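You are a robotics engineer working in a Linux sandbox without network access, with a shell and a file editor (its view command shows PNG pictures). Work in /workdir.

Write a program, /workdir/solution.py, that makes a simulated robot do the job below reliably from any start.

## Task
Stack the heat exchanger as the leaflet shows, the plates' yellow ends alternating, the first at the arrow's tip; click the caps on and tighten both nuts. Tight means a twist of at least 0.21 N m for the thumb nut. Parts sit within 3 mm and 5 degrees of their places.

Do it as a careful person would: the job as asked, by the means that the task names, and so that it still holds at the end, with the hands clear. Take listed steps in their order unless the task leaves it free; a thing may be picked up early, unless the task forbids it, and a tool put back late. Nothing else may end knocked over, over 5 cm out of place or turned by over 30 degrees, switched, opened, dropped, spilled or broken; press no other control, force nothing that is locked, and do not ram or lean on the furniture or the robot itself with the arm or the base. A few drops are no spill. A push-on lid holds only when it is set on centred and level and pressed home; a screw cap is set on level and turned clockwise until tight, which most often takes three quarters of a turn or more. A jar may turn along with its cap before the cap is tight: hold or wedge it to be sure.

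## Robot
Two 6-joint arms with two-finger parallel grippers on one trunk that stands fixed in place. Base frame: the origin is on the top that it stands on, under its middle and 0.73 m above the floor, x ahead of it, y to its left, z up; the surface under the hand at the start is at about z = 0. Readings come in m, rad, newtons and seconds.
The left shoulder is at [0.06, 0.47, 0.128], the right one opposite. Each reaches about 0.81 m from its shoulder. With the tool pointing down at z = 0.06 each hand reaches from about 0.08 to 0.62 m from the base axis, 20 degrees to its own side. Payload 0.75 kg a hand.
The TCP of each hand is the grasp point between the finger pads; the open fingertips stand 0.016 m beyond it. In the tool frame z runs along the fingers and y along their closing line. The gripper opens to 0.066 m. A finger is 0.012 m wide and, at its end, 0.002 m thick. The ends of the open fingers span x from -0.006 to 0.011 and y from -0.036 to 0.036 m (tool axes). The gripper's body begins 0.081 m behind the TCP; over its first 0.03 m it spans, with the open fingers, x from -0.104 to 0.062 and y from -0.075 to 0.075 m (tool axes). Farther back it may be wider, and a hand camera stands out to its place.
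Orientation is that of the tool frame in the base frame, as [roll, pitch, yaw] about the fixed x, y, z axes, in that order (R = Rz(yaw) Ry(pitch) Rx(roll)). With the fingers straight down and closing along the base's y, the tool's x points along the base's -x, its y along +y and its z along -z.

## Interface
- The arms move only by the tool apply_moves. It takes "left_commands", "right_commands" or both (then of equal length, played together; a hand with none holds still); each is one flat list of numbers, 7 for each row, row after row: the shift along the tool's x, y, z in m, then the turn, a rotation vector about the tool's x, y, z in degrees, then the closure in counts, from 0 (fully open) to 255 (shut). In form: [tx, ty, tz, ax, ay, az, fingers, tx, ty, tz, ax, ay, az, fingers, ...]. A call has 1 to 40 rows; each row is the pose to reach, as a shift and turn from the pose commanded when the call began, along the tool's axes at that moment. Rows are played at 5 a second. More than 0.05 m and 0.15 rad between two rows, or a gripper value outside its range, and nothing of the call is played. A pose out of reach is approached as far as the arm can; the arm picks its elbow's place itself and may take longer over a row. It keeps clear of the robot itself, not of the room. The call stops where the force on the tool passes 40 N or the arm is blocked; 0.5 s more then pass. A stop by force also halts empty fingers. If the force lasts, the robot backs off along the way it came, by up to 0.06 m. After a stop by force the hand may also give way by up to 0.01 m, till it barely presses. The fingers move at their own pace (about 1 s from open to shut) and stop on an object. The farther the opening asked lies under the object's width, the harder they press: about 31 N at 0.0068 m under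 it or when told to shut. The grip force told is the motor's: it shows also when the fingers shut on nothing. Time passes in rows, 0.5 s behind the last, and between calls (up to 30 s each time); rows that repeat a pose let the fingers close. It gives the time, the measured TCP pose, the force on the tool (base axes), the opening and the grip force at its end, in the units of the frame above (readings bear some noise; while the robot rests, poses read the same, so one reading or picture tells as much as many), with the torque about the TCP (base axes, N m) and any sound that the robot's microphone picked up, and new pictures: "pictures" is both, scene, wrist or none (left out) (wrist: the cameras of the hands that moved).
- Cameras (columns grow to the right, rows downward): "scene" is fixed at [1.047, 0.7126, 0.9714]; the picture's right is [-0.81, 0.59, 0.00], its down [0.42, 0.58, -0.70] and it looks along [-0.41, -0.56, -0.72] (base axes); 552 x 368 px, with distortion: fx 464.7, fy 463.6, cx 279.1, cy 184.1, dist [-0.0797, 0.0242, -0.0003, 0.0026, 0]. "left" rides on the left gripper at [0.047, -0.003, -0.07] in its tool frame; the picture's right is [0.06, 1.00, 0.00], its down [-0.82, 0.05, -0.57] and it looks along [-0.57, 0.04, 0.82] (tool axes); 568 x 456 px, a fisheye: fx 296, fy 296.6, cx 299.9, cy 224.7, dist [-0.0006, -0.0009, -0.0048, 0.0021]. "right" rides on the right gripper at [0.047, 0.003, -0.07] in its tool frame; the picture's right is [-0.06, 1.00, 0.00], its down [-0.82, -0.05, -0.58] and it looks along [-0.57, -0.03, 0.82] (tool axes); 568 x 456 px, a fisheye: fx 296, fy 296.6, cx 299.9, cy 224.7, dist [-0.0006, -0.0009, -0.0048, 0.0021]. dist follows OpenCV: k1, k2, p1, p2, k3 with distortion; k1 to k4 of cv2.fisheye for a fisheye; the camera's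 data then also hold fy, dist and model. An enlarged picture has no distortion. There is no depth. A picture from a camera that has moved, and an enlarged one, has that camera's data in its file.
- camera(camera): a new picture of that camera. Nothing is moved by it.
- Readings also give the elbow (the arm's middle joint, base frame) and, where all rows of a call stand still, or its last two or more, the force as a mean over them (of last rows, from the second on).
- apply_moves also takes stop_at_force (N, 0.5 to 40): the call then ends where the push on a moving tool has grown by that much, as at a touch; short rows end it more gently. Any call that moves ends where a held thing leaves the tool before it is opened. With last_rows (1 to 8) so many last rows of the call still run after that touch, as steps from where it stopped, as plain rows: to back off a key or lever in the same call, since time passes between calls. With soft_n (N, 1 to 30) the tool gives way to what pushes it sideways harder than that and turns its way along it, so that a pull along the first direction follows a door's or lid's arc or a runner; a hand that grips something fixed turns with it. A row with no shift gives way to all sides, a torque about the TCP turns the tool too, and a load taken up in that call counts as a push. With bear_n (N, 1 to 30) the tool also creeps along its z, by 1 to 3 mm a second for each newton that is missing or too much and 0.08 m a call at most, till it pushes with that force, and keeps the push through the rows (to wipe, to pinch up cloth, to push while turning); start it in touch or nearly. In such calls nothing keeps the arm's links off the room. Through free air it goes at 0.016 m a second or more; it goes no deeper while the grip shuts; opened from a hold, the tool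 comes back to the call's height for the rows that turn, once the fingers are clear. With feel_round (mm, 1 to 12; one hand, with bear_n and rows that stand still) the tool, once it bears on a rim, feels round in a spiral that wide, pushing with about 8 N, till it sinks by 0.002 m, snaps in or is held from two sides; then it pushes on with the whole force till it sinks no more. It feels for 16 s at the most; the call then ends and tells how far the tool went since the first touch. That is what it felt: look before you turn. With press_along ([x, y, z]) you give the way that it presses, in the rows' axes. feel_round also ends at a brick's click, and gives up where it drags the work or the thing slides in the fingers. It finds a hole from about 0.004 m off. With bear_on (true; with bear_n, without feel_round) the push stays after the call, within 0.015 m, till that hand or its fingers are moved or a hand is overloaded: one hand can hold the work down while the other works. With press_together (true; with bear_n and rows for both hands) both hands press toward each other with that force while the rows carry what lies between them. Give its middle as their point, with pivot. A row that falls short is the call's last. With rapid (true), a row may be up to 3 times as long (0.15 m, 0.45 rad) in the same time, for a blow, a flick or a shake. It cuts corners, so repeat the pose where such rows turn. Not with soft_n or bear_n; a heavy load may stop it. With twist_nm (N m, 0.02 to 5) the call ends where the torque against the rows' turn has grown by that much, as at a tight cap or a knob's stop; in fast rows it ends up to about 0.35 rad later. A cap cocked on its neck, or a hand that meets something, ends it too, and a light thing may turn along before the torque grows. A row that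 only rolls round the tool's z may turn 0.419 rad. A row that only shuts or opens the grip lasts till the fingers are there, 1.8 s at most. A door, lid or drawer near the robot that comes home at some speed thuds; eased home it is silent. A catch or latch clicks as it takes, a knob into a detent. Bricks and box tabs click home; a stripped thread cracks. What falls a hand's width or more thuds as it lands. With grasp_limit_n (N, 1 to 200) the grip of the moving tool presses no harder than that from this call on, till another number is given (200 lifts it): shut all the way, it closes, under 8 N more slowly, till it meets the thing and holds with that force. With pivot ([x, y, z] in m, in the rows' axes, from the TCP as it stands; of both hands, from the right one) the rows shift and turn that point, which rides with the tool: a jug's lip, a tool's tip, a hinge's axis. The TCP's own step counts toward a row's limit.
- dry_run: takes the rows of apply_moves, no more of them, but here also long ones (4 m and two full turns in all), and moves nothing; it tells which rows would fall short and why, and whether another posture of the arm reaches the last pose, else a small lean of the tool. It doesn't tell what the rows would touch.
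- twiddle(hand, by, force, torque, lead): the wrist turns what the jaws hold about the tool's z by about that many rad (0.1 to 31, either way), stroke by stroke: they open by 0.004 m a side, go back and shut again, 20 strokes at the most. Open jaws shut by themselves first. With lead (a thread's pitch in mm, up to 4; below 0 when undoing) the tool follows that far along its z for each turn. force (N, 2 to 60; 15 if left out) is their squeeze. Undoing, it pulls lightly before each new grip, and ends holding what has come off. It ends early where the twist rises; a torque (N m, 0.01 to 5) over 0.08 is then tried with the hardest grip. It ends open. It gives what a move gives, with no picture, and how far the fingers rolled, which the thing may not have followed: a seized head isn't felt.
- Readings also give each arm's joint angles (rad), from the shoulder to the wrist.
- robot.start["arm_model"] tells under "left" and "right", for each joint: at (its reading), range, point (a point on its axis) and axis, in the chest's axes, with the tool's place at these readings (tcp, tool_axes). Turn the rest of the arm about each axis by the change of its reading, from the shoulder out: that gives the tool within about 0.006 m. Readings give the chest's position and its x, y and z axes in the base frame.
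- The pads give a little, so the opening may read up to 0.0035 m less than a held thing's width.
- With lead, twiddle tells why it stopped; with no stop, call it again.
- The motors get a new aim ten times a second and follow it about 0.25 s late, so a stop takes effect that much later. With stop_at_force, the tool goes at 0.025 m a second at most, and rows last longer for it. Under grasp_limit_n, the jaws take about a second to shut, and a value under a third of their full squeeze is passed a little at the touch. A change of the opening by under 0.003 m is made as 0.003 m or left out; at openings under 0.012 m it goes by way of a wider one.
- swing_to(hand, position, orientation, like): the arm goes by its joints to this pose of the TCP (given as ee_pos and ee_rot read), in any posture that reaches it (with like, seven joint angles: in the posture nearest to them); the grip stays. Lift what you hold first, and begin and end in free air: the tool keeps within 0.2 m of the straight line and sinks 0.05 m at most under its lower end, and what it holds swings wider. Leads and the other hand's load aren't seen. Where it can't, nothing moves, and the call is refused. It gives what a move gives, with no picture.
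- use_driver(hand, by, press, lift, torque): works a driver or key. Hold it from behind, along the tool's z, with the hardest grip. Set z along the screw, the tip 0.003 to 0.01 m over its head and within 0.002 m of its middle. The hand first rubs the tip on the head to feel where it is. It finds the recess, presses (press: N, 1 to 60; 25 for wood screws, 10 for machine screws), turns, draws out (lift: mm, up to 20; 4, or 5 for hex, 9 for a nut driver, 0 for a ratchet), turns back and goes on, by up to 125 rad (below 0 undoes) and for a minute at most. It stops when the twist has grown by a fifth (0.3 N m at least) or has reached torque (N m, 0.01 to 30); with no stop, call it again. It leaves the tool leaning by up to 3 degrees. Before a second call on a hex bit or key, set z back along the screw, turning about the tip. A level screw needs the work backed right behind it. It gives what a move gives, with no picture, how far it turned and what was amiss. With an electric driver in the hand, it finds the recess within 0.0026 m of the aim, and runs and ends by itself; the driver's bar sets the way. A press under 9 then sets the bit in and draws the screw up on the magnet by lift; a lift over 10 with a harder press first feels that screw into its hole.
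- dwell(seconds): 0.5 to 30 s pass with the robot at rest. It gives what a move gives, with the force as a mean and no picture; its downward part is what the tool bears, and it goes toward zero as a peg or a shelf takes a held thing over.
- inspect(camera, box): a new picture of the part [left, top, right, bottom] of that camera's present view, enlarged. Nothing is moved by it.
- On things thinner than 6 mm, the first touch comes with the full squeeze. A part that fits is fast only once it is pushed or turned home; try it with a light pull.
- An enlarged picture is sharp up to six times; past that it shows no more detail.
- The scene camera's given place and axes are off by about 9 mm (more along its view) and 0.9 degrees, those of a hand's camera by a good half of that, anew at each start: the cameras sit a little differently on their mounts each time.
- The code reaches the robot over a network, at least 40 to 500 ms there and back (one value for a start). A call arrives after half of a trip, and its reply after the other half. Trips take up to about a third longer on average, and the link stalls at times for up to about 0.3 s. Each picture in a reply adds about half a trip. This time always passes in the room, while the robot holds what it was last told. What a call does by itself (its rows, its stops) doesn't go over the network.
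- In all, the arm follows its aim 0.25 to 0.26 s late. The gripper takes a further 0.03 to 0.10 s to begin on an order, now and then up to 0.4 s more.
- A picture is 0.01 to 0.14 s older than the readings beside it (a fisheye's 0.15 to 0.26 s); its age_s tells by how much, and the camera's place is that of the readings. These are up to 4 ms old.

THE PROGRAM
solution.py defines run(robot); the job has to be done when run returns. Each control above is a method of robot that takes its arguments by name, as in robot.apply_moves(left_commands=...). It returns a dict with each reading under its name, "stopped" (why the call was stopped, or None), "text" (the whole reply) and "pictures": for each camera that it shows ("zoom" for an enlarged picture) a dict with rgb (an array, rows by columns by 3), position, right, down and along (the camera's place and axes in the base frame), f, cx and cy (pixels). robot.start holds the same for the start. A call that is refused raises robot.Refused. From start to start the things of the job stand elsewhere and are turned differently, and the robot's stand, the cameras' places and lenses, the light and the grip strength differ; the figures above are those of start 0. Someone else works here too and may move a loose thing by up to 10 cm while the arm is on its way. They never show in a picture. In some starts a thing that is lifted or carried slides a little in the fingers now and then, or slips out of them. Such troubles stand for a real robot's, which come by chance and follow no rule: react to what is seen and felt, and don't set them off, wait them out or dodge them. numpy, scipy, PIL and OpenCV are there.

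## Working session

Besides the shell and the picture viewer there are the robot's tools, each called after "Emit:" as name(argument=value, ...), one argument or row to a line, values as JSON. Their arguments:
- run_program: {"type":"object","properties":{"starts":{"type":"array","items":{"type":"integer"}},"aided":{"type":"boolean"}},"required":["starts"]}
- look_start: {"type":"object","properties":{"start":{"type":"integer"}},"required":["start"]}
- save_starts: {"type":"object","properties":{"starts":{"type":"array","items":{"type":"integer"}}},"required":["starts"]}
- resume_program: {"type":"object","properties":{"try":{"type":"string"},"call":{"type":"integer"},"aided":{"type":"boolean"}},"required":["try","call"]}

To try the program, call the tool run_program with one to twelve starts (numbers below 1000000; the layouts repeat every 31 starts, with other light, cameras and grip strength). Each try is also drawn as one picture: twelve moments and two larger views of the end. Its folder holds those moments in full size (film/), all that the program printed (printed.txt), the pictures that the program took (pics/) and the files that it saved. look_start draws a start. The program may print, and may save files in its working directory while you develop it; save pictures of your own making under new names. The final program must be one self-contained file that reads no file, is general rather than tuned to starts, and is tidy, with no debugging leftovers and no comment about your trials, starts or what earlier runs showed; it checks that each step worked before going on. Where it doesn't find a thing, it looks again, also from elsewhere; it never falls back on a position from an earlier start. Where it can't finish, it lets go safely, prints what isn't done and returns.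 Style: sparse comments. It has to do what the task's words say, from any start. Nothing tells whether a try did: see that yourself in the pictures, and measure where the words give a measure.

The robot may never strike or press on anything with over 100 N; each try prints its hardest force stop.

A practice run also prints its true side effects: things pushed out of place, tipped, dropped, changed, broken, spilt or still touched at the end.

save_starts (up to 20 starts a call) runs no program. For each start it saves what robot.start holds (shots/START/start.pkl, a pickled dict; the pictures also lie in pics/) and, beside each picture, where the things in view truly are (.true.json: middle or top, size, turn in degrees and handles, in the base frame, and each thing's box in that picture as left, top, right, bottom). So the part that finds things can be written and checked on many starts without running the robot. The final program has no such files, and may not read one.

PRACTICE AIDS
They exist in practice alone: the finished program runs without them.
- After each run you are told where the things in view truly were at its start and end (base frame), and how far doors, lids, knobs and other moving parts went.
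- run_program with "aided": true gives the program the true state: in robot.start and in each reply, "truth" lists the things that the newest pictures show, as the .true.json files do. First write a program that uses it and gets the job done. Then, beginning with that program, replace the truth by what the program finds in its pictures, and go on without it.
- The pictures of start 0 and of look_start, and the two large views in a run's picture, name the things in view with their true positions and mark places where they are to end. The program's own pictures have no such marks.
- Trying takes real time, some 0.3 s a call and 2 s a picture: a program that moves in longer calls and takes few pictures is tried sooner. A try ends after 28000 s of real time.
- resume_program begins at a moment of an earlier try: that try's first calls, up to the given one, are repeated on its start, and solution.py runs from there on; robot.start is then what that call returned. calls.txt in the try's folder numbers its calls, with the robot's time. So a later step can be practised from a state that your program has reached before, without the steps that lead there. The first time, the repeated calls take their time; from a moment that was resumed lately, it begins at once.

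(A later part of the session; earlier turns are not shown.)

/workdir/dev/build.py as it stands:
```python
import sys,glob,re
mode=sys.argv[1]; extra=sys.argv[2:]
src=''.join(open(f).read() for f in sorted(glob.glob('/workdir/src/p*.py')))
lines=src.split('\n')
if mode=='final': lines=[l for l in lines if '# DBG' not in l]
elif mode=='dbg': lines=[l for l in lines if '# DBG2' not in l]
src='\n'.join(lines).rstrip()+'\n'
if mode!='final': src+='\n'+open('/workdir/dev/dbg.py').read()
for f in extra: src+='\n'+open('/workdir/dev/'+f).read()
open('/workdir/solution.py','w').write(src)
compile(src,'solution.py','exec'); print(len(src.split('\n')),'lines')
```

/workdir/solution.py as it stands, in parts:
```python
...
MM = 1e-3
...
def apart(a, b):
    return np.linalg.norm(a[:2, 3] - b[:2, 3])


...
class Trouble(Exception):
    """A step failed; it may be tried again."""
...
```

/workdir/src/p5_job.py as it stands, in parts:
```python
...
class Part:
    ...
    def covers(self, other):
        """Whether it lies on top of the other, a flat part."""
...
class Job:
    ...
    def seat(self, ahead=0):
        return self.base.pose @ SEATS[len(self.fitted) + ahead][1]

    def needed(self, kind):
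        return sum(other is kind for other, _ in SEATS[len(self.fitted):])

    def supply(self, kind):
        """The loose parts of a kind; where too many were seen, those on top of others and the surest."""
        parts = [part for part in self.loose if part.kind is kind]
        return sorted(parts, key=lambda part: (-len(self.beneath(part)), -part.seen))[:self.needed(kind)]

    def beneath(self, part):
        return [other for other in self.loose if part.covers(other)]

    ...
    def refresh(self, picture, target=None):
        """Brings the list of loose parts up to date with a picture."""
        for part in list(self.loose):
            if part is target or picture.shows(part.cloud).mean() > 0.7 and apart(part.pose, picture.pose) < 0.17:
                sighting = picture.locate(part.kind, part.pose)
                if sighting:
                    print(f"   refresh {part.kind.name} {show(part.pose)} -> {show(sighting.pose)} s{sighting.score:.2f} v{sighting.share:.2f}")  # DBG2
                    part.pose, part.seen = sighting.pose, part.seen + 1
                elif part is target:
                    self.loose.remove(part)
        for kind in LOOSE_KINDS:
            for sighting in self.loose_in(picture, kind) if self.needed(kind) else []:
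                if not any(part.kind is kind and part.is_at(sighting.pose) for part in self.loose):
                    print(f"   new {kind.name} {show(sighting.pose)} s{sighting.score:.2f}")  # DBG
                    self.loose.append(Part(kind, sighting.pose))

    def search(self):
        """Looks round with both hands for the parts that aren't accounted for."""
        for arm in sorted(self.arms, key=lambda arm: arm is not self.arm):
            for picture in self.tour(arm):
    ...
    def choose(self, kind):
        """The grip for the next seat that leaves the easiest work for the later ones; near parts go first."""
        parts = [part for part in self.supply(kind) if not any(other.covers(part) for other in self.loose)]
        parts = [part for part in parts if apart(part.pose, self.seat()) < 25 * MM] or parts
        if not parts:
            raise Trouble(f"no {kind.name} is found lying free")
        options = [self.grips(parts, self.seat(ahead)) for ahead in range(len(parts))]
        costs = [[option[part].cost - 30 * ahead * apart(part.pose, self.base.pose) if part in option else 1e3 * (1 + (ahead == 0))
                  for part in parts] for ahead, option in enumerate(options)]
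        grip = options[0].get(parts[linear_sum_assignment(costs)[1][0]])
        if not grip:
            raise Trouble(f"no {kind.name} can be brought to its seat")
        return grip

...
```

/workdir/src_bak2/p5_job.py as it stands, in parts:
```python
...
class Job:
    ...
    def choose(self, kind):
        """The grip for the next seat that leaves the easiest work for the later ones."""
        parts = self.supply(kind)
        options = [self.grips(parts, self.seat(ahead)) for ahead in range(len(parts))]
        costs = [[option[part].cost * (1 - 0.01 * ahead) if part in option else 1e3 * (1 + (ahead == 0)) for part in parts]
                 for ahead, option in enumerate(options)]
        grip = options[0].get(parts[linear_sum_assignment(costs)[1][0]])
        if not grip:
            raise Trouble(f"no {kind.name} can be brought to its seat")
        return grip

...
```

```bash
cd /workdir && cat src/p3_arm.py; cat dev/e19.py dev/e20.py
```

```text
# ---------------------------------------------------------------- the arms

UPPER_ARM, FOREARM, HAND_LENGTH = np.array([0.06, 0, 0.3]), 0.3, 0.1997
FULL_REACH = np.linalg.norm(UPPER_ARM) + FOREARM
EASY_REACH, FAR_REACH = FULL_REACH - 12 * MM, FULL_REACH - 5 * MM
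LOWEST_ANGLES = np.array([-3.0, -1.7, 0.3, -3.0, 0.25, -3.0])
HIGHEST_ANGLES = np.array([3.0, 1.2, 3.0, 3.0, 2.15, 3.0])
# Each joint's friction: where it rests relative to its command after rising or falling.
JOINT_LAG = np.array([[-1.5, 4, 0, -4.5, -4.5, -4.5], [3.5, 45, 14, 1.5, 4.5, 4]]) * 1e-3
JOINT_STIFFNESS = np.array([250, 250, 300, 80, 65, 60])
# Unknowns of an arm: joint offsets, give under gravity, camera shift and turn, and their likely sizes.
CALIBRATION_SPREAD = np.r_[np.full(6, 0.03), np.full(4, 0.02), np.full(3, 6 * MM), np.full(3, 0.012)]


class Trouble(Exception):
    """A step failed; it may be tried again."""


class Arm:
    """Moves one hand to true poses, allowing for joint offsets and friction."""

    def __init__(self, robot, side):
        self.robot, self.side = robot, side
        self.sign = 1 if side == "left" else -1
        self.shoulder = np.add(robot.start["chest position"], robot.start["arm_model"][side]["point"][1])
        self.calibration = np.zeros(len(CALIBRATION_SPREAD))
        self.lag = JOINT_LAG.copy()
        self.closure = 0
        self.snapped = False
        self.aim_off = np.eye(4)  # from the surveyed base to where this arm sees it
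        self.take(robot.start)
        self.given_mount = inverse(self.forward(self.angles)) @ camera_frame(robot.start["pictures"][side])
        self.lose_command()

    def forward(self, q):
        upper = (turn(2, q[0]) @ turn(1, q[1]))[:3, :3]
        fore = upper @ turn(1, q[2])[:3, :3]
        hand = fore @ (turn(2, q[3]) @ turn(1, q[4]) @ turn(2, q[5]))[:3, :3]
        return frame(hand, self.shoulder + upper @ UPPER_ARM + FOREARM * fore[:, 2] + HAND_LENGTH * hand[:, 2])

    def wrist(self, tool):
        return tool[:3, 3] - HAND_LENGTH * tool[:3, 2] - self.shoulder

    def stretch(self, tool):
        return np.linalg.norm(self.wrist(tool))

    def solve(self, tool):
        wrist, upper = self.wrist(tool), np.linalg.norm(UPPER_ARM)
        bend = np.arccos(np.clip((wrist @ wrist - upper ** 2 - FOREARM ** 2) / (2 * upper * FOREARM), -1, 1))
        rise = np.arctan2(np.hypot(*wrist[:2]), wrist[2]) - np.arctan2(FOREARM * np.sin(bend), upper + FOREARM * np.cos(bend))
        crank, swing = np.arctan2(UPPER_ARM[0], UPPER_ARM[2]), np.arctan2(wrist[1], wrist[0])
        hand = (turn(2, swing) @ turn(1, rise + bend))[:3, :3].T @ tool[:3, :3]
        return np.array([swing, rise - crank, bend + crank, np.arctan2(hand[1, 2], hand[0, 2]),
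                         np.arccos(np.clip(hand[2, 2], -1, 1)), np.arctan2(hand[2, 1], -hand[2, 0])])

    def reaches(self, tool, most=EASY_REACH):
        if self.stretch(tool) > most:
            return False
        q = self.angles_for(tool)
        return bool(((q > LOWEST_ANGLES) & (q < HIGHEST_ANGLES)).all())

    def joint_errors(self, q, calibration):
        fore = q[1] + q[2]
        levers = [0.5 * (np.sin(q[1] + 0.2) + np.sin(fore)) - 0.85, np.sin(fore) - 1,
                  np.sin(q[3]) * np.sin(q[4]) * np.sin(fore), np.sin(fore + q[4])]
        return calibration[:6] + np.r_[0, calibration[6:10] * levers, 0]

    def true_tool(self, q, calibration=None):
        return self.forward(q + self.joint_errors(q, self.calibration if calibration is None else calibration))

    def mount(self, calibration=None):
        return self.given_mount @ nudge((self.calibration if calibration is None else calibration)[10:])

    def angles_for(self, tool):
        q = self.solve(tool)
        return q - self.joint_errors(q, self.calibration)

    @property
    def tool(self):
        return self.true_tool(self.angles)

    def take(self, reply):
        self.reply = reply
        rotation = Rotation.from_euler("xyz", reply[self.side + "_ee_rot"]).as_matrix()
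        self.angles = self.solve(frame(rotation, reply[self.side + "_ee_pos"]))
        self.gap = reply[self.side + "_finger_gap"]
        self.twist = -rotation[:, 2] @ reply[self.side + "_torque"]
        self.snapped |= "snap" in reply["text"]
        self.force = np.array(reply.get(self.side + "_mean force", reply[self.side + "_contact_force"]))

    def lose_command(self):
        """The commanded pose is not reported; after a stop it can only be estimated."""
        self.command, self.in_step = self.forward(self.angles - self.lag.mean(0)), False

    def regain_command(self):
        """Commands the present pose absolutely. Needs free air."""
        goal = self.forward(self.angles - self.lag.mean(0))
        try:
            self.take(self.robot.swing_to(hand=self.side, position=goal[:3, 3].tolist(),
                                          orientation=Rotation.from_matrix(goal[:3, :3]).as_euler("xyz").tolist(),
                                          like=list(self.reply[self.side + "_joint angles"])))
            self.command, self.in_step = goal, not self.reply["stopped"]
        except self.robot.Refused:
            pass

    def send(self, rows):
        try:
            self.take(self.robot.apply_moves(**{self.side + "_commands": np.ravel(rows).astype(float).tolist()}))
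        except self.robot.Refused as refusal:
            raise Trouble(f"a move of the {self.side} arm was refused: {refusal}") from None
        debug_reply(self)  # DBG
        if self.reply["stopped"]:
            self.lose_command()
            raise Trouble(f"the {self.side} arm was {self.reply['stopped']}")

    def play(self, commands):
        """Sends commanded poses as rows."""
        rows, last = [], self.command
        for pose in commands:
            step = difference(last, pose)
            count = int(max(np.linalg.norm(step[:3]) / 0.048, np.linalg.norm(step[3:]) / 0.145)) + 1
            rows += [last @ nudge(step * k / count) for k in range(1, count + 1)]
            last = pose
        while rows:
            steps = [difference(self.command, pose) for pose in rows[:40]]
            steps = list(itertools.takewhile(lambda s: np.linalg.norm(s[3:]) < 2.9, steps))
            self.send([(*s[:3], *s[3:] / DEG, self.closure) for s in steps])
            self.command, rows = rows[len(steps) - 1], rows[len(steps):]

    def follow(self, path, learn=True):
        """Goes through true tool poses, leading each joint by its friction."""
        band, commands, anchor = 1.5e-3, [], self.angles
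        for tool in path:
            q = self.angles_for(tool)
            anchor = np.clip(anchor, q - band, q + band)
            way = (q - anchor) / band
            commands.append(self.forward(q - self.lag.mean(0) + way * (self.lag[1] - self.lag[0]) / 2))
        moved = np.abs(q - self.angles) > 4e-3
        self.play(commands + commands[-1:] * 2)
        if learn and self.in_step:
            miss = np.clip(self.angles - q, -8e-3, 8e-3) * moved
            self.lag += miss * np.array([0.15 + 0.15 * (way > 0.9), 0.15 + 0.15 * (way < -0.9)])

    def move(self, goal, speed=0.1, learn=True):
        self.follow(straight(self.tool, goal, speed), learn)

    def settle(self, goal, tolerance, points=np.zeros((1, 3)), rise=3 * MM, tries=8):
        """Repeats small moves until the given points of the tool are in place."""
        lag = self.lag.copy()
        for attempt in range(tries):
            miss = carry(self.tool, points) - carry(goal, points)
            print(f"   settle {attempt} {np.round(miss * 1e3, 1).tolist()}")  # DBG2
            slack = 1 + 0.1 * attempt
            if np.linalg.norm(miss[:, :2], axis=1).max() < tolerance * slack and np.abs(miss[:, 2]).max() < rise * slack:
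                return
            self.move(goal)
        self.lag = lag  # what held the tool back wasn't friction

    def press(self, goal, force):
        """Winds the soft joints up so that the tool, held up at the goal, pushes straight down."""
        q = self.angles_for(goal)
        lift = np.array([self.forward(q + 1e-5 * e)[2, 3] - self.forward(q)[2, 3] for e in np.eye(6)]) / 1e-5
        lag = np.where(lift < 0, self.lag[0], self.lag[1])
        self.play([self.forward(q - lag - force * lift / JOINT_STIFFNESS)] * 3)

    def relax(self):
        """Takes the strain out of the joints."""
        self.play(straight(self.command, self.forward(self.angles - self.lag.mean(0))))

    def roll(self, angle, pace):
        """Turns the hand about its axis by that much a row."""
        count = int(abs(angle) / pace) + 1
        shares = np.minimum(np.arange(1, count + 1 + (count > 1)) / count, 1)
        self.send([(0, 0, 0, 0, 0, angle * share / DEG, self.closure) for share in shares])
        self.command = self.command @ turn(2, angle)

    def within_reach(self, tool):
        """The pose, turned back and drawn toward the shoulder as far as the joints demand."""
        for _ in range(3):
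            q = self.solve(tool)
            q[4] = min(q[4], HIGHEST_ANGLES[4] - 0.05 + self.calibration[4])
            q[5] = np.clip(q[5] - self.calibration[5], LOWEST_ANGLES[5], HIGHEST_ANGLES[5]) + self.calibration[5]
            tool = frame(self.forward(q)[:3, :3], tool[:3, 3])
        wrist = self.wrist(tool)
        excess = np.hypot(*wrist[:2]) - np.sqrt(max(EASY_REACH ** 2 - wrist[2] ** 2, 0.01))
        return shift(*(-max(excess, 0) * wrist[:2] / np.hypot(*wrist[:2]))) @ tool

    def route(self, goal):
        """Poses that swing round the shoulder to the goal without tipping a load."""
        def polar(tool):
            offset = tool[:3, 3] - self.shoulder
            swing, heading = np.arctan2(offset[1], offset[0]), np.arctan2(-tool[0, 1], tool[1, 1])
            lean = Rotation.from_matrix(tool[:3, :3].T @ hand_pose((0, 0, 0), heading)[:3, :3]).as_rotvec()
            roll = self.solve(tool)[5]
            return np.r_[swing, np.hypot(*offset[:2]), tool[2, 3], wrap(heading - swing + roll) - roll, lean]

        def pose(v):
            position = (*(self.shoulder[:2] + v[1] * np.array([np.cos(v[0]), np.sin(v[0])])), v[2])
            return hand_pose(position, v[0] + v[3]) @ nudge(np.r_[0, 0, 0, -v[4:]])

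        start = polar(self.tool)
        step = polar(goal) - start
        seconds = max(np.linalg.norm(step[:3] * (0.55, 1, 1)) / 0.12, np.linalg.norm(np.r_[step[0] + step[3], step[4:]]) / 0.45)
        return [pose(start + step * s) for s in np.r_[0, eased(seconds)]]

    def travel(self, goal, obstacles, load=np.empty((0, 3)), margin=15 * MM):
        """Goes to the goal, passing as low over the obstacles as the margin allows."""
        body, route = np.vstack([hand_cloud(self.gap), load]), self.route(goal)
        rows = np.arange(len(route))
        for _ in range(2):
            heights = np.array([tool[2, 3] + max(0, margin - headroom(carry(tool, body), obstacles, 30 * MM)) for tool in route])
            heights = (heights - 12 * MM * np.maximum(np.abs(rows[:, None] - rows) - 1, 0)).max(1)
            route = [self.within_reach(raised(tool, height - tool[2, 3])) for tool, height in zip(route, heights)]
        self.follow(straight(self.tool, route[0]) + route[1:] + straight(route[-1], goal))
        if np.linalg.norm(self.tool[:3, 3] - goal[:3, 3]) > 20 * MM:
            self.lose_command()
            raise Trouble(f"the {self.side} hand didn't get to where it was sent")

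    def set_gap(self, gap):
        """Works the fingers while the arm holds still."""
        self.closure = int(np.clip(255 * (1 - gap / OPEN_GAP), 0, 255))
        self.play([self.command] * 3)

    def look(self, around=None, radius=0.0):
        """A new picture; with a point, enlarged about it."""
        if around is None:
            data = self.robot.camera(camera=self.side)["pictures"][self.side]
            self.lens = data
        else:
            plain = Picture(self.lens, self.tool, self.mount(), self.gap)
            half = np.clip(radius * plain.focal[0] / np.linalg.norm(around - plain.pose[:3, 3]), 48, 150)
            middle = np.clip(plain.pixels(around), half, np.array(plain.rgb.shape[1::-1]) - half)
            box = [int(v) for v in (*(middle - half), *(middle + half))]
            data = self.robot.inspect(camera=self.side, box=box)["pictures"]["zoom"]
        picture = Picture(data, self.tool, self.mount(), self.gap)
        picture.arm, picture.angles = self, self.angles
        debug_picture(picture)  # DBG
        return picture


def camera_frame(data):
    u, _, v = np.linalg.svd(np.array([data["right"], data["down"], data["along"]]).T)
    return frame(u @ v, data["position"])


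def straight(start, goal, speed=0.1):
    step = difference(start, goal)
    seconds = max(np.linalg.norm(step[:3]) / speed, np.linalg.norm(step[3:]) / 0.4)
    return [start @ nudge(step * s) for s in eased(seconds)]


def eased(seconds):
    """Shares of the way at five rows a second, with a gentle start and end."""
    count = max(1, int(np.ceil(5 * seconds)))
    if count > 2:
        count += 2
    pace = np.minimum(np.minimum(np.arange(count) + 1, np.arange(count, 0, -1)), 3.0)
    return np.cumsum(pace) / pace.sum()


# practice only: goes on from a saved trouble state
def run(robot):
    import glob, traceback
    robot=_Counter(robot); now=robot.dwell(seconds=0.5); best=None
    for f in _STATES:
        job=load_state(robot,'/workdir/runs/'+f)
        d=sum(np.linalg.norm(np.subtract(a.reply[a.side+'_ee_pos'],now[a.side+'_ee_pos'])) for a in job.arms)
        if not best or d<best[0]: best=(d,job,f)
    d,job,f=best; _b.print(f,round(d,4)); robot.n=int(f.split('_')[-2])+1
    for a in job.arms: a.take(now)
    last=min(len(job.fitted)+_MORE,18 if len(job.fitted)>9 else 9)
    step=Job.next_step
    Job.next_step=lambda s: (None,None) if len(s.fitted)>=last else step(s)
    try: job.recover()
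    except Trouble as t: debug_trouble(job,t)
    debug_run(job)
_MORE=2
_STATES=['035_start134/state_290_cleared.pkl','032_start133/state_148_trouble.pkl']
# practice only: lets parts fall on their way, to see how they land
import random as _random
def run(robot):
    seed=int(abs(robot.start['left_ee_pos'][0])*1e4+abs(robot.start['right_ee_pos'][1])*1e4)
    rng=_random.Random(seed); kinds=(PLATE,COVER)
    job=Job(_Counter(robot)); dropped=set(); bring=job.bring
    _b.print('drops',kinds[0].name)
    def dropping(pose):
        kind,arm=job.grip.part.kind,job.arm
        if kind not in kinds or len(job.fitted) in dropped: return bring(pose)
        dropped.add(len(job.fitted)); send=arm.send
        if rng.random()<0.4: return bring(pose)
        def cut(rows):
            arm.send=send; k=rng.randrange(min(len(rows)-1,38))
            rows=[list(r) for r in rows[:k+3]]
            for r in rows[k:]: r[6]=int(np.clip(255*(1-(kind.width+3*MM)/OPEN_GAP),0,255))
            send(rows); arm.closure=rows[-1][6]; arm.lose_command(); job.held=None
            job.robot.dwell(seconds=1.5)
            job.robot.camera(camera='scene')
            things=[x for x in _things() if kind.name in x['name'].replace('cover plate','cover')]
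            here=[p.pose[:2,3] for p in job.loose+job.fitted]
            things=[x for x in things if all(np.linalg.norm(np.array(x['centre'][:2])-h)>0.015 for h in here) or x['tilt']>3]
            line=f'DROP {kind.name} {len(job.fitted)} row {k} at {show(arm.tool)}: '+'; '.join(f"{x['centre']} tilt {x['tilt']}" for x in things)
            print(line); raise Trouble('let fall')
        arm.send=cut; bring(pose)
    job.bring=dropping
    step=job.next_step
    job.next_step=lambda: (None,None) if len(job.fitted)>=(10 if PLATE in kinds else 18) else step()
    global save_state,debug_trouble
    keep=save_state
    def save(j,tag):
        d={k:j.__dict__.pop(k) for k in ('bring','next_step')}; s=[a.__dict__.pop('send',None) for a in j.arms]
        keep(j,tag); j.__dict__.update(d)
    save_state=save
    def debug_trouble(job,trouble):
        line=f'TROUBLE call {job.robot.n} t={job.arm.reply["time_s"]:.0f} pic {len(_LOG)} step {len(job.fitted)} {job.arm.side} at {show(job.arm.tool)}: {str(trouble)[:110]}'
        print(line); save(job,f'{job.robot.n}_trouble')
    debug_run(job)
```

```bash
cd /workdir && python3 - <<'E'
p='src/p5_job.py';s=open(p).read()
s=s.replace('''                    self.loose.append(Part(kind, sighting.pose))

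    def search(self):''','''                    self.loose.append(Part(kind, sighting.pose))
        # A plate's port can pass for a round part.
        self.loose = [part for part in self.loose if self.needed(part.kind) and not (part.kind.round and self.beneath(part))]

    def search(self):''')
s=s.replace('''        parts = [part for part in self.supply(kind) if not any(other.covers(part) for other in self.loose)]
        parts = [part for part in parts if apart(part.pose, self.seat()) < 25 * MM] or parts
        if not parts:
            raise Trouble(f"no {kind.name} is found lying free")
''','''        parts = self.supply(kind)
        if not parts:
            raise Trouble(f"no {kind.name} is found")
        parts = [part for part in parts if not any(other.covers(part) for other in self.loose)] or parts
        parts = [part for part in parts if apart(part.pose, self.seat()) < 25 * MM] or parts
''')
open(p,'w').write(s)
E
git diff --stat 2>/dev/null; python3 dev/build.py final && python3 -m pyflakes solution.py; grep -c DBG solution.py
```

```text
1474 lines
0
python3.13: No module named pyflakes
```

Emit:
run_program(
  starts=[144,145,146,147,148,149,150,151,152,153,154,155],
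  aided=false,
)

```text
start 144: the program ran to its end; ended at 1728 s after 869 calls; force stops 0; side effects: none; picture: runs/042_start144/film.png
truly, at the start (base frame, m): chevron plate middle [0.415, -0.13, 0.023], turned 180.0 degrees; chevron plate middle [0.415, -0.213, 0.023], turned 180.0 degrees; chevron plate middle [0.415, -0.296, 0.023], turned 0.0 degrees; chevron plate middle [0.415, -0.379, 0.023], turned 180.0 degrees; chevron plate middle [0.415, 0.19, 0.023], turned 0.0 degrees; chevron plate middle [0.415, 0.273, 0.023], turned 180.0 degrees; chevron plate middle [0.415, 0.356, 0.023], turned 0.0 degrees; chevron plate middle [0.415, 0.439, 0.023], turned 0.0 degrees; chevron plate middle [0.58, -0.07, 0.023], turned 90.0 degrees; cover plate middle [0.58, 0.13, 0.033], turned 90.0 degrees; spacer sleeve middle [0.555, -0.21, 0.025], turned 90.0 degrees; spacer sleeve middle [0.555, -0.265, 0.025], turned 90.0 degrees; thumb nut middle [0.555, -0.325, 0.019], turned 90.0 degrees; thumb nut middle [0.617, -0.325, 0.019], turned 90.0 degrees; port cap middle [0.55, 0.27, 0.021], turned 90.0 degrees; port cap middle [0.55, 0.325, 0.021], turned 90.0 degrees
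truly, at the end (base frame, m): chevron plate middle [0.415, 0.03, 0.032], turned -90.0 degrees; chevron plate middle [0.414, 0.03, 0.043], turned 90.0 degrees; chevron plate middle [0.415, 0.03, 0.047], turned -90.0 degrees; chevron plate middle [0.415, 0.031, 0.055], turned -90.0 degrees; chevron plate middle [0.414, 0.03, 0.028], turned 90.0 degrees; chevron plate middle [0.414, 0.029, 0.039], turned -90.0 degrees; chevron plate middle [0.414, 0.029, 0.051], turned 90.0 degrees; chevron plate middle [0.414, 0.029, 0.059], turned 90.0 degrees; chevron plate middle [0.414, 0.031, 0.036], turned 90.0 degrees; cover plate middle [0.415, 0.03, 0.073], turned 90.0 degrees; spacer sleeve middle [0.415, 0.1, 0.084], turned 28.0 degrees; spacer sleeve middle [0.414, -0.039, 0.084], turned 29.0 degrees; thumb nut middle [0.414, -0.04, 0.104], turned -30.0 degrees; thumb nut middle [0.414, 0.1, 0.104], turned 14.0 degrees; port cap middle [0.428, -0.008, 0.08], turned -90.0 degrees; port cap middle [0.429, 0.066, 0.08], turned 75.0 degrees

start 145: the program ran to its end; ended at 1664 s after 887 calls; force stops 0; side effects: none; picture: runs/042_start145/film.png
truly, at the start (base frame, m): chevron plate middle [0.415, -0.13, 0.023], turned 180.0 degrees; chevron plate middle [0.415, -0.213, 0.023], turned 180.0 degrees; chevron plate middle [0.415, -0.296, 0.023], turned 0.0 degrees; chevron plate middle [0.415, -0.379, 0.023], turned 180.0 degrees; chevron plate middle [0.415, 0.19, 0.023], turned 0.0 degrees; chevron plate middle [0.415, 0.273, 0.023], turned 180.0 degrees; chevron plate middle [0.415, 0.356, 0.023], turned 0.0 degrees; chevron plate middle [0.415, 0.439, 0.023], turned 0.0 degrees; chevron plate middle [0.58, -0.07, 0.023], turned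 90.0 degrees; cover plate middle [0.58, 0.13, 0.033], turned 90.0 degrees; spacer sleeve middle [0.555, -0.21, 0.025], turned 90.0 degrees; spacer sleeve middle [0.555, -0.265, 0.025], turned 90.0 degrees; thumb nut middle [0.555, -0.325, 0.019], turned 90.0 degrees; thumb nut middle [0.617, -0.325, 0.019], turned 90.0 degrees; port cap middle [0.55, 0.27, 0.021], turned 90.0 degrees; port cap middle [0.55, 0.325, 0.021], turned 90.0 degrees
truly, at the end (base frame, m): chevron plate middle [0.416, 0.031, 0.032], turned -90.0 degrees; chevron plate middle [0.416, 0.031, 0.043], turned 90.0 degrees; chevron plate middle [0.416, 0.03, 0.047], turned -90.0 degrees; chevron plate middle [0.415, 0.031, 0.055], turned -90.0 degrees; chevron plate middle [0.415, 0.031, 0.028], turned 90.0 degrees; chevron plate middle [0.415, 0.03, 0.039], turned -90.0 degrees; chevron plate middle [0.415, 0.031, 0.051], turned 90.0 degrees; chevron plate middle [0.416, 0.031, 0.059], turned 90.0 degrees; chevron plate middle [0.415, 0.03, 0.036], turned 90.0 degrees; cover plate middle [0.415, 0.031, 0.073], turned 89.0 degrees; spacer sleeve middle [0.416, 0.101, 0.084], turned 23.0 degrees; spacer sleeve middle [0.415, -0.039, 0.084], turned -86.0 degrees; thumb nut middle [0.415, -0.039, 0.104], turned 162.0 degrees; thumb nut middle [0.416, 0.101, 0.104], turned 30.0 degrees; port cap middle [0.429, -0.006, 0.08], turned -105.0 degrees; port cap middle [0.43, 0.068, 0.08], turned 75.0 degrees

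start 146: the program ran to its end; ended at 1271 s after 813 calls; force stops 0; side effects: none; picture: runs/042_start146/film.png
truly, at the start (base frame, m): chevron plate middle [0.415, -0.13, 0.023], turned -180.0 degrees; chevron plate middle [0.415, -0.213, 0.023], turned -180.0 degrees; chevron plate middle [0.415, -0.296, 0.023], turned 0.0 degrees; chevron plate middle [0.415, -0.379, 0.023], turned -180.0 degrees; chevron plate middle [0.415, 0.19, 0.023], turned 0.0 degrees; chevron plate middle [0.415, 0.273, 0.023], turned -180.0 degrees; chevron plate middle [0.415, 0.356, 0.023], turned 0.0 degrees; chevron plate middle [0.415, 0.439, 0.023], turned 0.0 degrees; chevron plate middle [0.58, -0.07, 0.023], turned 90.0 degrees; cover plate middle [0.58, 0.13, 0.033], turned 90.0 degrees; spacer sleeve middle [0.555, -0.21, 0.025], turned 90.0 degrees; spacer sleeve middle [0.555, -0.265, 0.025], turned 90.0 degrees; thumb nut middle [0.555, -0.325, 0.019], turned 90.0 degrees; thumb nut middle [0.617, -0.325, 0.019], turned 90.0 degrees; port cap middle [0.55, 0.27, 0.021], turned 90.0 degrees; port cap middle [0.55, 0.325, 0.021], turned 90.0 degrees
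truly, at the end (base frame, m): chevron plate middle [0.414, 0.029, 0.032], turned -90.0 degrees; chevron plate middle [0.416, 0.03, 0.039], turned -90.0 degrees; chevron plate middle [0.415, 0.03, 0.055], turned -90.0 degrees; chevron plate middle [0.416, 0.03, 0.051], turned 90.0 degrees; chevron plate middle [0.416, 0.03, 0.028], turned 90.0 degrees; chevron plate middle [0.415, 0.03, 0.047], turned -91.0 degrees; chevron plate middle [0.415, 0.029, 0.043], turned 89.0 degrees; chevron plate middle [0.416, 0.029, 0.059], turned 90.0 degrees; chevron plate middle [0.414, 0.03, 0.036], turned 90.0 degrees; cover plate middle [0.415, 0.03, 0.073], turned 90.0 degrees; spacer sleeve middle [0.415, 0.1, 0.085], turned -166.0 degrees; spacer sleeve middle [0.415, -0.04, 0.084], turned -76.0 degrees; thumb nut middle [0.415, -0.04, 0.104], turned -1.0 degrees; thumb nut middle [0.415, 0.1, 0.111], turned 29.0 degrees; port cap middle [0.429, -0.007, 0.08], turned 135.0 degrees; port cap middle [0.429, 0.067, 0.081], turned 76.0 degrees
Not done: tightening the nuts, and all after it, as the nut isn't tight.

start 147: the program ran to its end; ended at 1464 s after 794 calls; force stops 0; side effects: none; picture: runs/042_start147/film.png
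truly, at the start (base frame, m): chevron plate middle [0.415, -0.13, 0.023], turned 180.0 degrees; chevron plate middle [0.415, -0.213, 0.023], turned 180.0 degrees; chevron plate middle [0.415, -0.296, 0.023], turned 0.0 degrees; chevron plate middle [0.415, -0.379, 0.023], turned 180.0 degrees; chevron plate middle [0.415, 0.19, 0.023], turned 0.0 degrees; chevron plate middle [0.415, 0.273, 0.023], turned 180.0 degrees; chevron plate middle [0.415, 0.356, 0.023], turned 0.0 degrees; chevron plate middle [0.415, 0.439, 0.023], turned 0.0 degrees; chevron plate middle [0.58, -0.07, 0.023], turned 90.0 degrees; cover plate middle [0.58, 0.13, 0.033], turned 90.0 degrees; spacer sleeve middle [0.555, -0.21, 0.025], turned 90.0 degrees; spacer sleeve middle [0.555, -0.265, 0.025], turned 90.0 degrees; thumb nut middle [0.555, -0.325, 0.019], turned 90.0 degrees; thumb nut middle [0.617, -0.325, 0.019], turned 90.0 degrees; port cap middle [0.55, 0.27, 0.021], turned 90.0 degrees; port cap middle [0.55, 0.325, 0.021], turned 90.0 degrees
truly, at the end (base frame, m): chevron plate middle [0.414, 0.03, 0.032], turned -90.0 degrees; chevron plate middle [0.415, 0.03, 0.043], turned 90.0 degrees; chevron plate middle [0.414, 0.03, 0.047], turned -90.0 degrees; chevron plate middle [0.415, 0.03, 0.055], turned -90.0 degrees; chevron plate middle [0.415, 0.031, 0.028], turned 90.0 degrees; chevron plate middle [0.414, 0.03, 0.039], turned -90.0 degrees; chevron plate middle [0.414, 0.031, 0.051], turned 90.0 degrees; chevron plate middle [0.414, 0.03, 0.059], turned 90.0 degrees; chevron plate middle [0.415, 0.03, 0.035], turned 90.0 degrees; cover plate middle [0.415, 0.03, 0.073], turned 90.0 degrees; spacer sleeve middle [0.415, 0.1, 0.084], turned 30.0 degrees; spacer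 sleeve middle [0.414, -0.039, 0.084], turned -77.0 degrees; thumb nut middle [0.414, -0.04, 0.104], turned -30.0 degrees; thumb nut middle [0.415, 0.1, 0.104], turned 17.0 degrees; port cap middle [0.428, -0.007, 0.08], turned -111.0 degrees; port cap middle [0.429, 0.067, 0.08], turned 77.0 degrees

start 148: the program ran to its end; ended at 1661 s after 910 calls; force stops 0; side effects: none; picture: runs/042_start148/film.png
truly, at the start (base frame, m): chevron plate middle [0.415, -0.13, 0.023], turned 180.0 degrees; chevron plate middle [0.415, -0.213, 0.023], turned 180.0 degrees; chevron plate middle [0.415, -0.296, 0.023], turned 0.0 degrees; chevron plate middle [0.415, -0.379, 0.023], turned 180.0 degrees; chevron plate middle [0.415, 0.19, 0.023], turned 0.0 degrees; chevron plate middle [0.415, 0.273, 0.023], turned 180.0 degrees; chevron plate middle [0.415, 0.356, 0.023], turned 0.0 degrees; chevron plate middle [0.415, 0.439, 0.023], turned 0.0 degrees; chevron plate middle [0.58, -0.07, 0.023], turned 90.0 degrees; cover plate middle [0.58, 0.13, 0.033], turned 90.0 degrees; spacer sleeve middle [0.555, -0.21, 0.025], turned 90.0 degrees; spacer sleeve middle [0.555, -0.265, 0.025], turned 90.0 degrees; thumb nut middle [0.555, -0.325, 0.019], turned 90.0 degrees; thumb nut middle [0.617, -0.325, 0.019], turned 90.0 degrees; port cap middle [0.55, 0.27, 0.021], turned 90.0 degrees; port cap middle [0.55, 0.325, 0.021], turned 90.0 degrees
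truly, at the end (base frame, m): chevron plate middle [0.415, 0.03, 0.032], turned -90.0 degrees; chevron plate middle [0.414, 0.031, 0.043], turned 90.0 degrees; chevron plate middle [0.414, 0.03, 0.047], turned -90.0 degrees; chevron plate middle [0.415, 0.031, 0.055], turned -90.0 degrees; chevron plate middle [0.414, 0.03, 0.028], turned 90.0 degrees; chevron plate middle [0.415, 0.031, 0.039], turned -90.0 degrees; chevron plate middle [0.415, 0.03, 0.051], turned 90.0 degrees; chevron plate middle [0.415, 0.031, 0.059], turned 90.0 degrees; chevron plate middle [0.414, 0.03, 0.035], turned 90.0 degrees; cover plate middle [0.415, 0.03, 0.073], turned 90.0 degrees; spacer sleeve middle [0.415, 0.101, 0.084], turned -166.0 degrees; spacer sleeve middle [0.415, -0.039, 0.084], turned 29.0 degrees; thumb nut middle [0.414, -0.04, 0.104], turned 83.0 degrees; thumb nut middle [0.415, 0.1, 0.104], turned 14.0 degrees; port cap middle [0.429, -0.007, 0.08], turned -91.0 degrees; port cap middle [0.429, 0.067, 0.08], turned 75.0 degrees

start 149: the program ran to its end; ended at 1335 s after 819 calls; force stops 0; side effects: none; picture: runs/042_start149/film.png
truly, at the start (base frame, m): chevron plate middle [0.415, -0.13, 0.023], turned 180.0 degrees; chevron plate middle [0.415, -0.213, 0.023], turned 180.0 degrees; chevron plate middle [0.415, -0.296, 0.023], turned 0.0 degrees; chevron plate middle [0.415, -0.379, 0.023], turned 180.0 degrees; chevron plate middle [0.415, 0.19, 0.023], turned 0.0 degrees; chevron plate middle [0.415, 0.273, 0.023], turned 180.0 degrees; chevron plate middle [0.415, 0.356, 0.023], turned 0.0 degrees; chevron plate middle [0.415, 0.439, 0.023], turned 0.0 degrees; chevron plate middle [0.58, -0.07, 0.023], turned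 90.0 degrees; cover plate middle [0.58, 0.13, 0.033], turned 90.0 degrees; spacer sleeve middle [0.555, -0.21, 0.025], turned 90.0 degrees; spacer sleeve middle [0.555, -0.265, 0.025], turned 90.0 degrees; thumb nut middle [0.555, -0.325, 0.019], turned 90.0 degrees; thumb nut middle [0.617, -0.325, 0.019], turned 90.0 degrees; port cap middle [0.55, 0.27, 0.021], turned 90.0 degrees; port cap middle [0.55, 0.325, 0.021], turned 90.0 degrees
truly, at the end (base frame, m): chevron plate middle [0.414, 0.03, 0.032], turned -90.0 degrees; chevron plate middle [0.415, 0.031, 0.039], turned -90.0 degrees; chevron plate middle [0.414, 0.03, 0.055], turned -90.0 degrees; chevron plate middle [0.414, 0.03, 0.051], turned 90.0 degrees; chevron plate middle [0.415, 0.03, 0.028], turned 90.0 degrees; chevron plate middle [0.415, 0.031, 0.047], turned -90.0 degrees; chevron plate middle [0.414, 0.03, 0.043], turned 90.0 degrees; chevron plate middle [0.414, 0.03, 0.059], turned 89.0 degrees; chevron plate middle [0.415, 0.031, 0.035], turned 90.0 degrees; cover plate middle [0.415, 0.03, 0.073], turned 90.0 degrees; spacer sleeve middle [0.414, 0.1, 0.084], turned 2.0 degrees; spacer sleeve middle [0.414, -0.04, 0.084], turned 161.0 degrees; thumb nut middle [0.414, -0.04, 0.104], turned -26.0 degrees; thumb nut middle [0.415, 0.1, 0.104], turned -178.0 degrees; port cap middle [0.429, -0.007, 0.08], turned 123.0 degrees; port cap middle [0.401, -0.007, 0.08], turned -88.0 degrees

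start 150: the program ran to its end; ended at 1428 s after 929 calls; force stops 0; side effects: none; picture: runs/042_start150/film.png
truly, at the start (base frame, m): chevron plate middle [0.415, -0.13, 0.023], turned 180.0 degrees; chevron plate middle [0.415, -0.213, 0.023], turned 180.0 degrees; chevron plate middle [0.415, -0.296, 0.023], turned 0.0 degrees; chevron plate middle [0.415, -0.379, 0.023], turned 180.0 degrees; chevron plate middle [0.415, 0.19, 0.023], turned 0.0 degrees; chevron plate middle [0.415, 0.273, 0.023], turned 180.0 degrees; chevron plate middle [0.415, 0.356, 0.023], turned 0.0 degrees; chevron plate middle [0.415, 0.439, 0.023], turned 0.0 degrees; chevron plate middle [0.58, -0.07, 0.023], turned 90.0 degrees; cover plate middle [0.58, 0.13, 0.033], turned 90.0 degrees; spacer sleeve middle [0.555, -0.21, 0.025], turned 90.0 degrees; spacer sleeve middle [0.555, -0.265, 0.025], turned 90.0 degrees; thumb nut middle [0.555, -0.325, 0.019], turned 90.0 degrees; thumb nut middle [0.617, -0.325, 0.019], turned 90.0 degrees; port cap middle [0.55, 0.27, 0.021], turned 90.0 degrees; port cap middle [0.55, 0.325, 0.021], turned 90.0 degrees
truly, at the end (base frame, m): chevron plate middle [0.415, 0.031, 0.032], turned -90.0 degrees; chevron plate middle [0.415, 0.03, 0.043], turned 90.0 degrees; chevron plate middle [0.415, 0.03, 0.047], turned -90.0 degrees; chevron plate middle [0.415, 0.031, 0.055], turned -90.0 degrees; chevron plate middle [0.414, 0.031, 0.028], turned 89.0 degrees; chevron plate middle [0.415, 0.031, 0.039], turned -90.0 degrees; chevron plate middle [0.415, 0.031, 0.051], turned 90.0 degrees; chevron plate middle [0.415, 0.031, 0.059], turned 90.0 degrees; chevron plate middle [0.415, 0.03, 0.035], turned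 90.0 degrees; cover plate middle [0.414, 0.031, 0.073], turned 90.0 degrees; spacer sleeve middle [0.416, 0.101, 0.084], turned 178.0 degrees; spacer sleeve middle [0.415, -0.039, 0.084], turned -2.0 degrees; thumb nut middle [0.414, -0.039, 0.104], turned 145.0 degrees; thumb nut middle [0.415, 0.101, 0.104], turned 140.0 degrees; port cap middle [0.428, -0.006, 0.08], turned 123.0 degrees; port cap middle [0.4, -0.006, 0.08], turned -91.0 degrees

start 151: the program ran to its end; ended at 1607 s after 818 calls; force stops 0; side effects: none; picture: runs/042_start151/film.png
truly, at the start (base frame, m): chevron plate middle [0.415, -0.13, 0.023], turned 180.0 degrees; chevron plate middle [0.415, -0.213, 0.023], turned 180.0 degrees; chevron plate middle [0.415, -0.296, 0.023], turned 0.0 degrees; chevron plate middle [0.415, -0.379, 0.023], turned 180.0 degrees; chevron plate middle [0.415, 0.19, 0.023], turned 0.0 degrees; chevron plate middle [0.415, 0.273, 0.023], turned 180.0 degrees; chevron plate middle [0.415, 0.356, 0.023], turned 0.0 degrees; chevron plate middle [0.415, 0.439, 0.023], turned 0.0 degrees; chevron plate middle [0.58, -0.07, 0.023], turned 90.0 degrees; cover plate middle [0.58, 0.13, 0.033], turned 90.0 degrees; spacer sleeve middle [0.555, -0.21, 0.025], turned 90.0 degrees; spacer sleeve middle [0.555, -0.265, 0.025], turned 90.0 degrees; thumb nut middle [0.555, -0.325, 0.019], turned 90.0 degrees; thumb nut middle [0.617, -0.325, 0.019], turned 90.0 degrees; port cap middle [0.55, 0.27, 0.021], turned 90.0 degrees; port cap middle [0.55, 0.325, 0.021], turned 90.0 degrees
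truly, at the end (base frame, m): chevron plate middle [0.415, 0.03, 0.032], turned -90.0 degrees; chevron plate middle [0.415, 0.03, 0.039], turned -90.0 degrees; chevron plate middle [0.415, 0.03, 0.055], turned -90.0 degrees; chevron plate middle [0.415, 0.031, 0.051], turned 90.0 degrees; chevron plate middle [0.414, 0.03, 0.028], turned 90.0 degrees; chevron plate middle [0.415, 0.031, 0.047], turned -90.0 degrees; chevron plate middle [0.415, 0.03, 0.043], turned 90.0 degrees; chevron plate middle [0.415, 0.03, 0.059], turned 90.0 degrees; chevron plate middle [0.414, 0.03, 0.035], turned 90.0 degrees; cover plate middle [0.415, 0.03, 0.073], turned 89.0 degrees; spacer sleeve middle [0.416, 0.1, 0.084], turned -165.0 degrees; spacer sleeve middle [0.415, -0.04, 0.084], turned 14.0 degrees; thumb nut middle [0.414, -0.04, 0.104], turned -74.0 degrees; thumb nut middle [0.415, 0.1, 0.104], turned 28.0 degrees; port cap middle [0.401, -0.007, 0.08], turned -152.0 degrees; port cap middle [0.43, 0.067, 0.08], turned 76.0 degrees

start 152: the program ran to its end; ended at 1682 s after 1106 calls; force stops 3, the hardest at 43 N; side effects: none; picture: runs/042_start152/film.png
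truly, at the start (base frame, m): chevron plate middle [0.415, -0.13, 0.023], turned 180.0 degrees; chevron plate middle [0.415, -0.213, 0.023], turned 180.0 degrees; chevron plate middle [0.415, -0.296, 0.023], turned 0.0 degrees; chevron plate middle [0.415, -0.379, 0.023], turned 180.0 degrees; chevron plate middle [0.415, 0.19, 0.023], turned 0.0 degrees; chevron plate middle [0.415, 0.273, 0.023], turned 180.0 degrees; chevron plate middle [0.415, 0.356, 0.023], turned 0.0 degrees; chevron plate middle [0.415, 0.439, 0.023], turned 0.0 degrees; chevron plate middle [0.58, -0.07, 0.023], turned 90.0 degrees; cover plate middle [0.58, 0.13, 0.033], turned 90.0 degrees; spacer sleeve middle [0.555, -0.21, 0.025], turned 90.0 degrees; spacer sleeve middle [0.555, -0.265, 0.025], turned 90.0 degrees; thumb nut middle [0.555, -0.325, 0.019], turned 90.0 degrees; thumb nut middle [0.617, -0.325, 0.019], turned 90.0 degrees; port cap middle [0.55, 0.27, 0.021], turned 90.0 degrees; port cap middle [0.55, 0.325, 0.021], turned 90.0 degrees
truly, at the end (base frame, m): chevron plate middle [0.414, 0.03, 0.032], turned -90.0 degrees; chevron plate middle [0.414, 0.031, 0.039], turned -90.0 degrees; chevron plate middle [0.415, 0.031, 0.047], turned -90.0 degrees; chevron plate middle [0.414, 0.031, 0.051], turned 90.0 degrees; chevron plate middle [0.415, 0.03, 0.028], turned 90.0 degrees; chevron plate middle [0.414, 0.031, 0.043], turned 90.0 degrees; chevron plate middle [0.415, 0.031, 0.055], turned -90.0 degrees; chevron plate middle [0.415, 0.031, 0.059], turned 90.0 degrees; chevron plate middle [0.415, 0.03, 0.036], turned 90.0 degrees; cover plate middle [0.414, 0.031, 0.073], turned 90.0 degrees; spacer sleeve middle [0.415, 0.101, 0.084], turned -166.0 degrees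; spacer sleeve middle [0.415, -0.04, 0.084], turned -67.0 degrees; thumb nut middle [0.415, -0.04, 0.104], turned 121.0 degrees; thumb nut middle [0.415, 0.1, 0.104], turned 99.0 degrees; port cap middle [0.428, -0.006, 0.08], turned 123.0 degrees; port cap middle [0.4, -0.006, 0.08], turned -92.0 degrees

start 153: the program ran to its end; ended at 1339 s after 791 calls; force stops 0; side effects: none; picture: runs/042_start153/film.png
truly, at the start (base frame, m): chevron plate middle [0.415, -0.13, 0.023], turned 180.0 degrees; chevron plate middle [0.415, -0.213, 0.023], turned 180.0 degrees; chevron plate middle [0.415, -0.296, 0.023], turned 0.0 degrees; chevron plate middle [0.415, -0.379, 0.023], turned 180.0 degrees; chevron plate middle [0.415, 0.19, 0.023], turned 0.0 degrees; chevron plate middle [0.415, 0.273, 0.023], turned 180.0 degrees; chevron plate middle [0.415, 0.356, 0.023], turned 0.0 degrees; chevron plate middle [0.415, 0.439, 0.023], turned 0.0 degrees; chevron plate middle [0.58, -0.07, 0.023], turned 90.0 degrees; cover plate middle [0.58, 0.13, 0.033], turned 90.0 degrees; spacer sleeve middle [0.555, -0.21, 0.025], turned 90.0 degrees; spacer sleeve middle [0.555, -0.265, 0.025], turned 90.0 degrees; thumb nut middle [0.555, -0.325, 0.019], turned 90.0 degrees; thumb nut middle [0.617, -0.325, 0.019], turned 90.0 degrees; port cap middle [0.55, 0.27, 0.021], turned 90.0 degrees; port cap middle [0.55, 0.325, 0.021], turned 90.0 degrees
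truly, at the end (base frame, m): chevron plate middle [0.415, 0.03, 0.032], turned -90.0 degrees; chevron plate middle [0.415, 0.03, 0.039], turned -90.0 degrees; chevron plate middle [0.415, 0.03, 0.055], turned -90.0 degrees; chevron plate middle [0.414, 0.03, 0.051], turned 90.0 degrees; chevron plate middle [0.414, 0.031, 0.028], turned 90.0 degrees; chevron plate middle [0.415, 0.031, 0.047], turned -90.0 degrees; chevron plate middle [0.414, 0.031, 0.043], turned 90.0 degrees; chevron plate middle [0.415, 0.03, 0.059], turned 90.0 degrees; chevron plate middle [0.414, 0.03, 0.035], turned 90.0 degrees; cover plate middle [0.415, 0.031, 0.073], turned 90.0 degrees; spacer sleeve middle [0.415, 0.101, 0.084], turned -166.0 degrees; spacer sleeve middle [0.414, -0.04, 0.084], turned -77.0 degrees; thumb nut middle [0.414, -0.04, 0.104], turned -39.0 degrees; thumb nut middle [0.415, 0.1, 0.104], turned 24.0 degrees; port cap middle [0.429, -0.006, 0.08], turned 142.0 degrees; port cap middle [0.429, 0.068, 0.08], turned 75.0 degrees

start 154: the program ran to its end; ended at 1328 s after 791 calls; force stops 0; side effects: none; picture: runs/042_start154/film.png
truly, at the start (base frame, m): chevron plate middle [0.415, -0.13, 0.023], turned 180.0 degrees; chevron plate middle [0.415, -0.213, 0.023], turned 180.0 degrees; chevron plate middle [0.415, -0.296, 0.023], turned 0.0 degrees; chevron plate middle [0.415, -0.379, 0.023], turned 180.0 degrees; chevron plate middle [0.415, 0.19, 0.023], turned 0.0 degrees; chevron plate middle [0.415, 0.273, 0.023], turned 180.0 degrees; chevron plate middle [0.415, 0.356, 0.023], turned 0.0 degrees; chevron plate middle [0.415, 0.439, 0.023], turned 0.0 degrees; chevron plate middle [0.58, -0.07, 0.023], turned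 90.0 degrees; cover plate middle [0.58, 0.13, 0.033], turned 90.0 degrees; spacer sleeve middle [0.555, -0.21, 0.025], turned 90.0 degrees; spacer sleeve middle [0.555, -0.265, 0.025], turned 90.0 degrees; thumb nut middle [0.555, -0.325, 0.019], turned 90.0 degrees; thumb nut middle [0.617, -0.325, 0.019], turned 90.0 degrees; port cap middle [0.55, 0.27, 0.021], turned 90.0 degrees; port cap middle [0.55, 0.325, 0.021], turned 90.0 degrees
truly, at the end (base frame, m): chevron plate middle [0.414, 0.03, 0.031], turned -90.0 degrees; chevron plate middle [0.414, 0.03, 0.039], turned -90.0 degrees; chevron plate middle [0.415, 0.031, 0.055], turned -90.0 degrees; chevron plate middle [0.414, 0.031, 0.051], turned 90.0 degrees; chevron plate middle [0.414, 0.031, 0.028], turned 90.0 degrees; chevron plate middle [0.415, 0.031, 0.047], turned -90.0 degrees; chevron plate middle [0.415, 0.031, 0.043], turned 90.0 degrees; chevron plate middle [0.414, 0.031, 0.059], turned 90.0 degrees; chevron plate middle [0.415, 0.031, 0.035], turned 90.0 degrees; cover plate middle [0.414, 0.031, 0.073], turned 90.0 degrees; spacer sleeve middle [0.415, 0.101, 0.084], turned -165.0 degrees; spacer sleeve middle [0.414, -0.039, 0.084], turned -151.0 degrees; thumb nut middle [0.414, -0.04, 0.104], turned 1.0 degrees; thumb nut middle [0.415, 0.1, 0.104], turned 14.0 degrees; port cap middle [0.428, -0.006, 0.08], turned 119.0 degrees; port cap middle [0.4, -0.006, 0.08], turned -92.0 degrees

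start 155: the program ran to its end; ended at 1608 s after 797 calls; force stops 0; side effects: none; picture: runs/042_start155/film.png
truly, at the start (base frame, m): chevron plate middle [0.415, -0.13, 0.023], turned 180.0 degrees; chevron plate middle [0.415, -0.213, 0.023], turned 180.0 degrees; chevron plate middle [0.415, -0.296, 0.023], turned 0.0 degrees; chevron plate middle [0.415, -0.379, 0.023], turned 180.0 degrees; chevron plate middle [0.415, 0.19, 0.023], turned 0.0 degrees; chevron plate middle [0.415, 0.273, 0.023], turned 180.0 degrees; chevron plate middle [0.415, 0.356, 0.023], turned 0.0 degrees; chevron plate middle [0.415, 0.439, 0.023], turned 0.0 degrees; chevron plate middle [0.58, -0.07, 0.023], turned 90.0 degrees; cover plate middle [0.58, 0.13, 0.033], turned 90.0 degrees; spacer sleeve middle [0.555, -0.21, 0.025], turned 90.0 degrees; spacer sleeve middle [0.555, -0.265, 0.025], turned 90.0 degrees; thumb nut middle [0.555, -0.325, 0.019], turned 90.0 degrees; thumb nut middle [0.617, -0.325, 0.019], turned 90.0 degrees; port cap middle [0.55, 0.27, 0.021], turned 90.0 degrees; port cap middle [0.55, 0.325, 0.021], turned 90.0 degrees
truly, at the end (base frame, m): chevron plate middle [0.414, 0.029, 0.032], turned -90.0 degrees; chevron plate middle [0.415, 0.03, 0.039], turned -90.0 degrees; chevron plate middle [0.414, 0.03, 0.055], turned -90.0 degrees; chevron plate middle [0.415, 0.031, 0.051], turned 90.0 degrees; chevron plate middle [0.414, 0.029, 0.028], turned 90.0 degrees; chevron plate middle [0.414, 0.031, 0.047], turned -90.0 degrees; chevron plate middle [0.415, 0.03, 0.043], turned 90.0 degrees; chevron plate middle [0.415, 0.031, 0.059], turned 90.0 degrees; chevron plate middle [0.415, 0.031, 0.035], turned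 90.0 degrees; cover plate middle [0.415, 0.031, 0.073], turned 90.0 degrees; spacer sleeve middle [0.415, 0.1, 0.084], turned -165.0 degrees; spacer sleeve middle [0.415, -0.04, 0.084], turned 30.0 degrees; thumb nut middle [0.414, -0.04, 0.104], turned -121.0 degrees; thumb nut middle [0.415, 0.1, 0.104], turned -5.0 degrees; port cap middle [0.401, -0.006, 0.08], turned -150.0 degrees; port cap middle [0.429, 0.068, 0.08], turned 77.0 degrees
```

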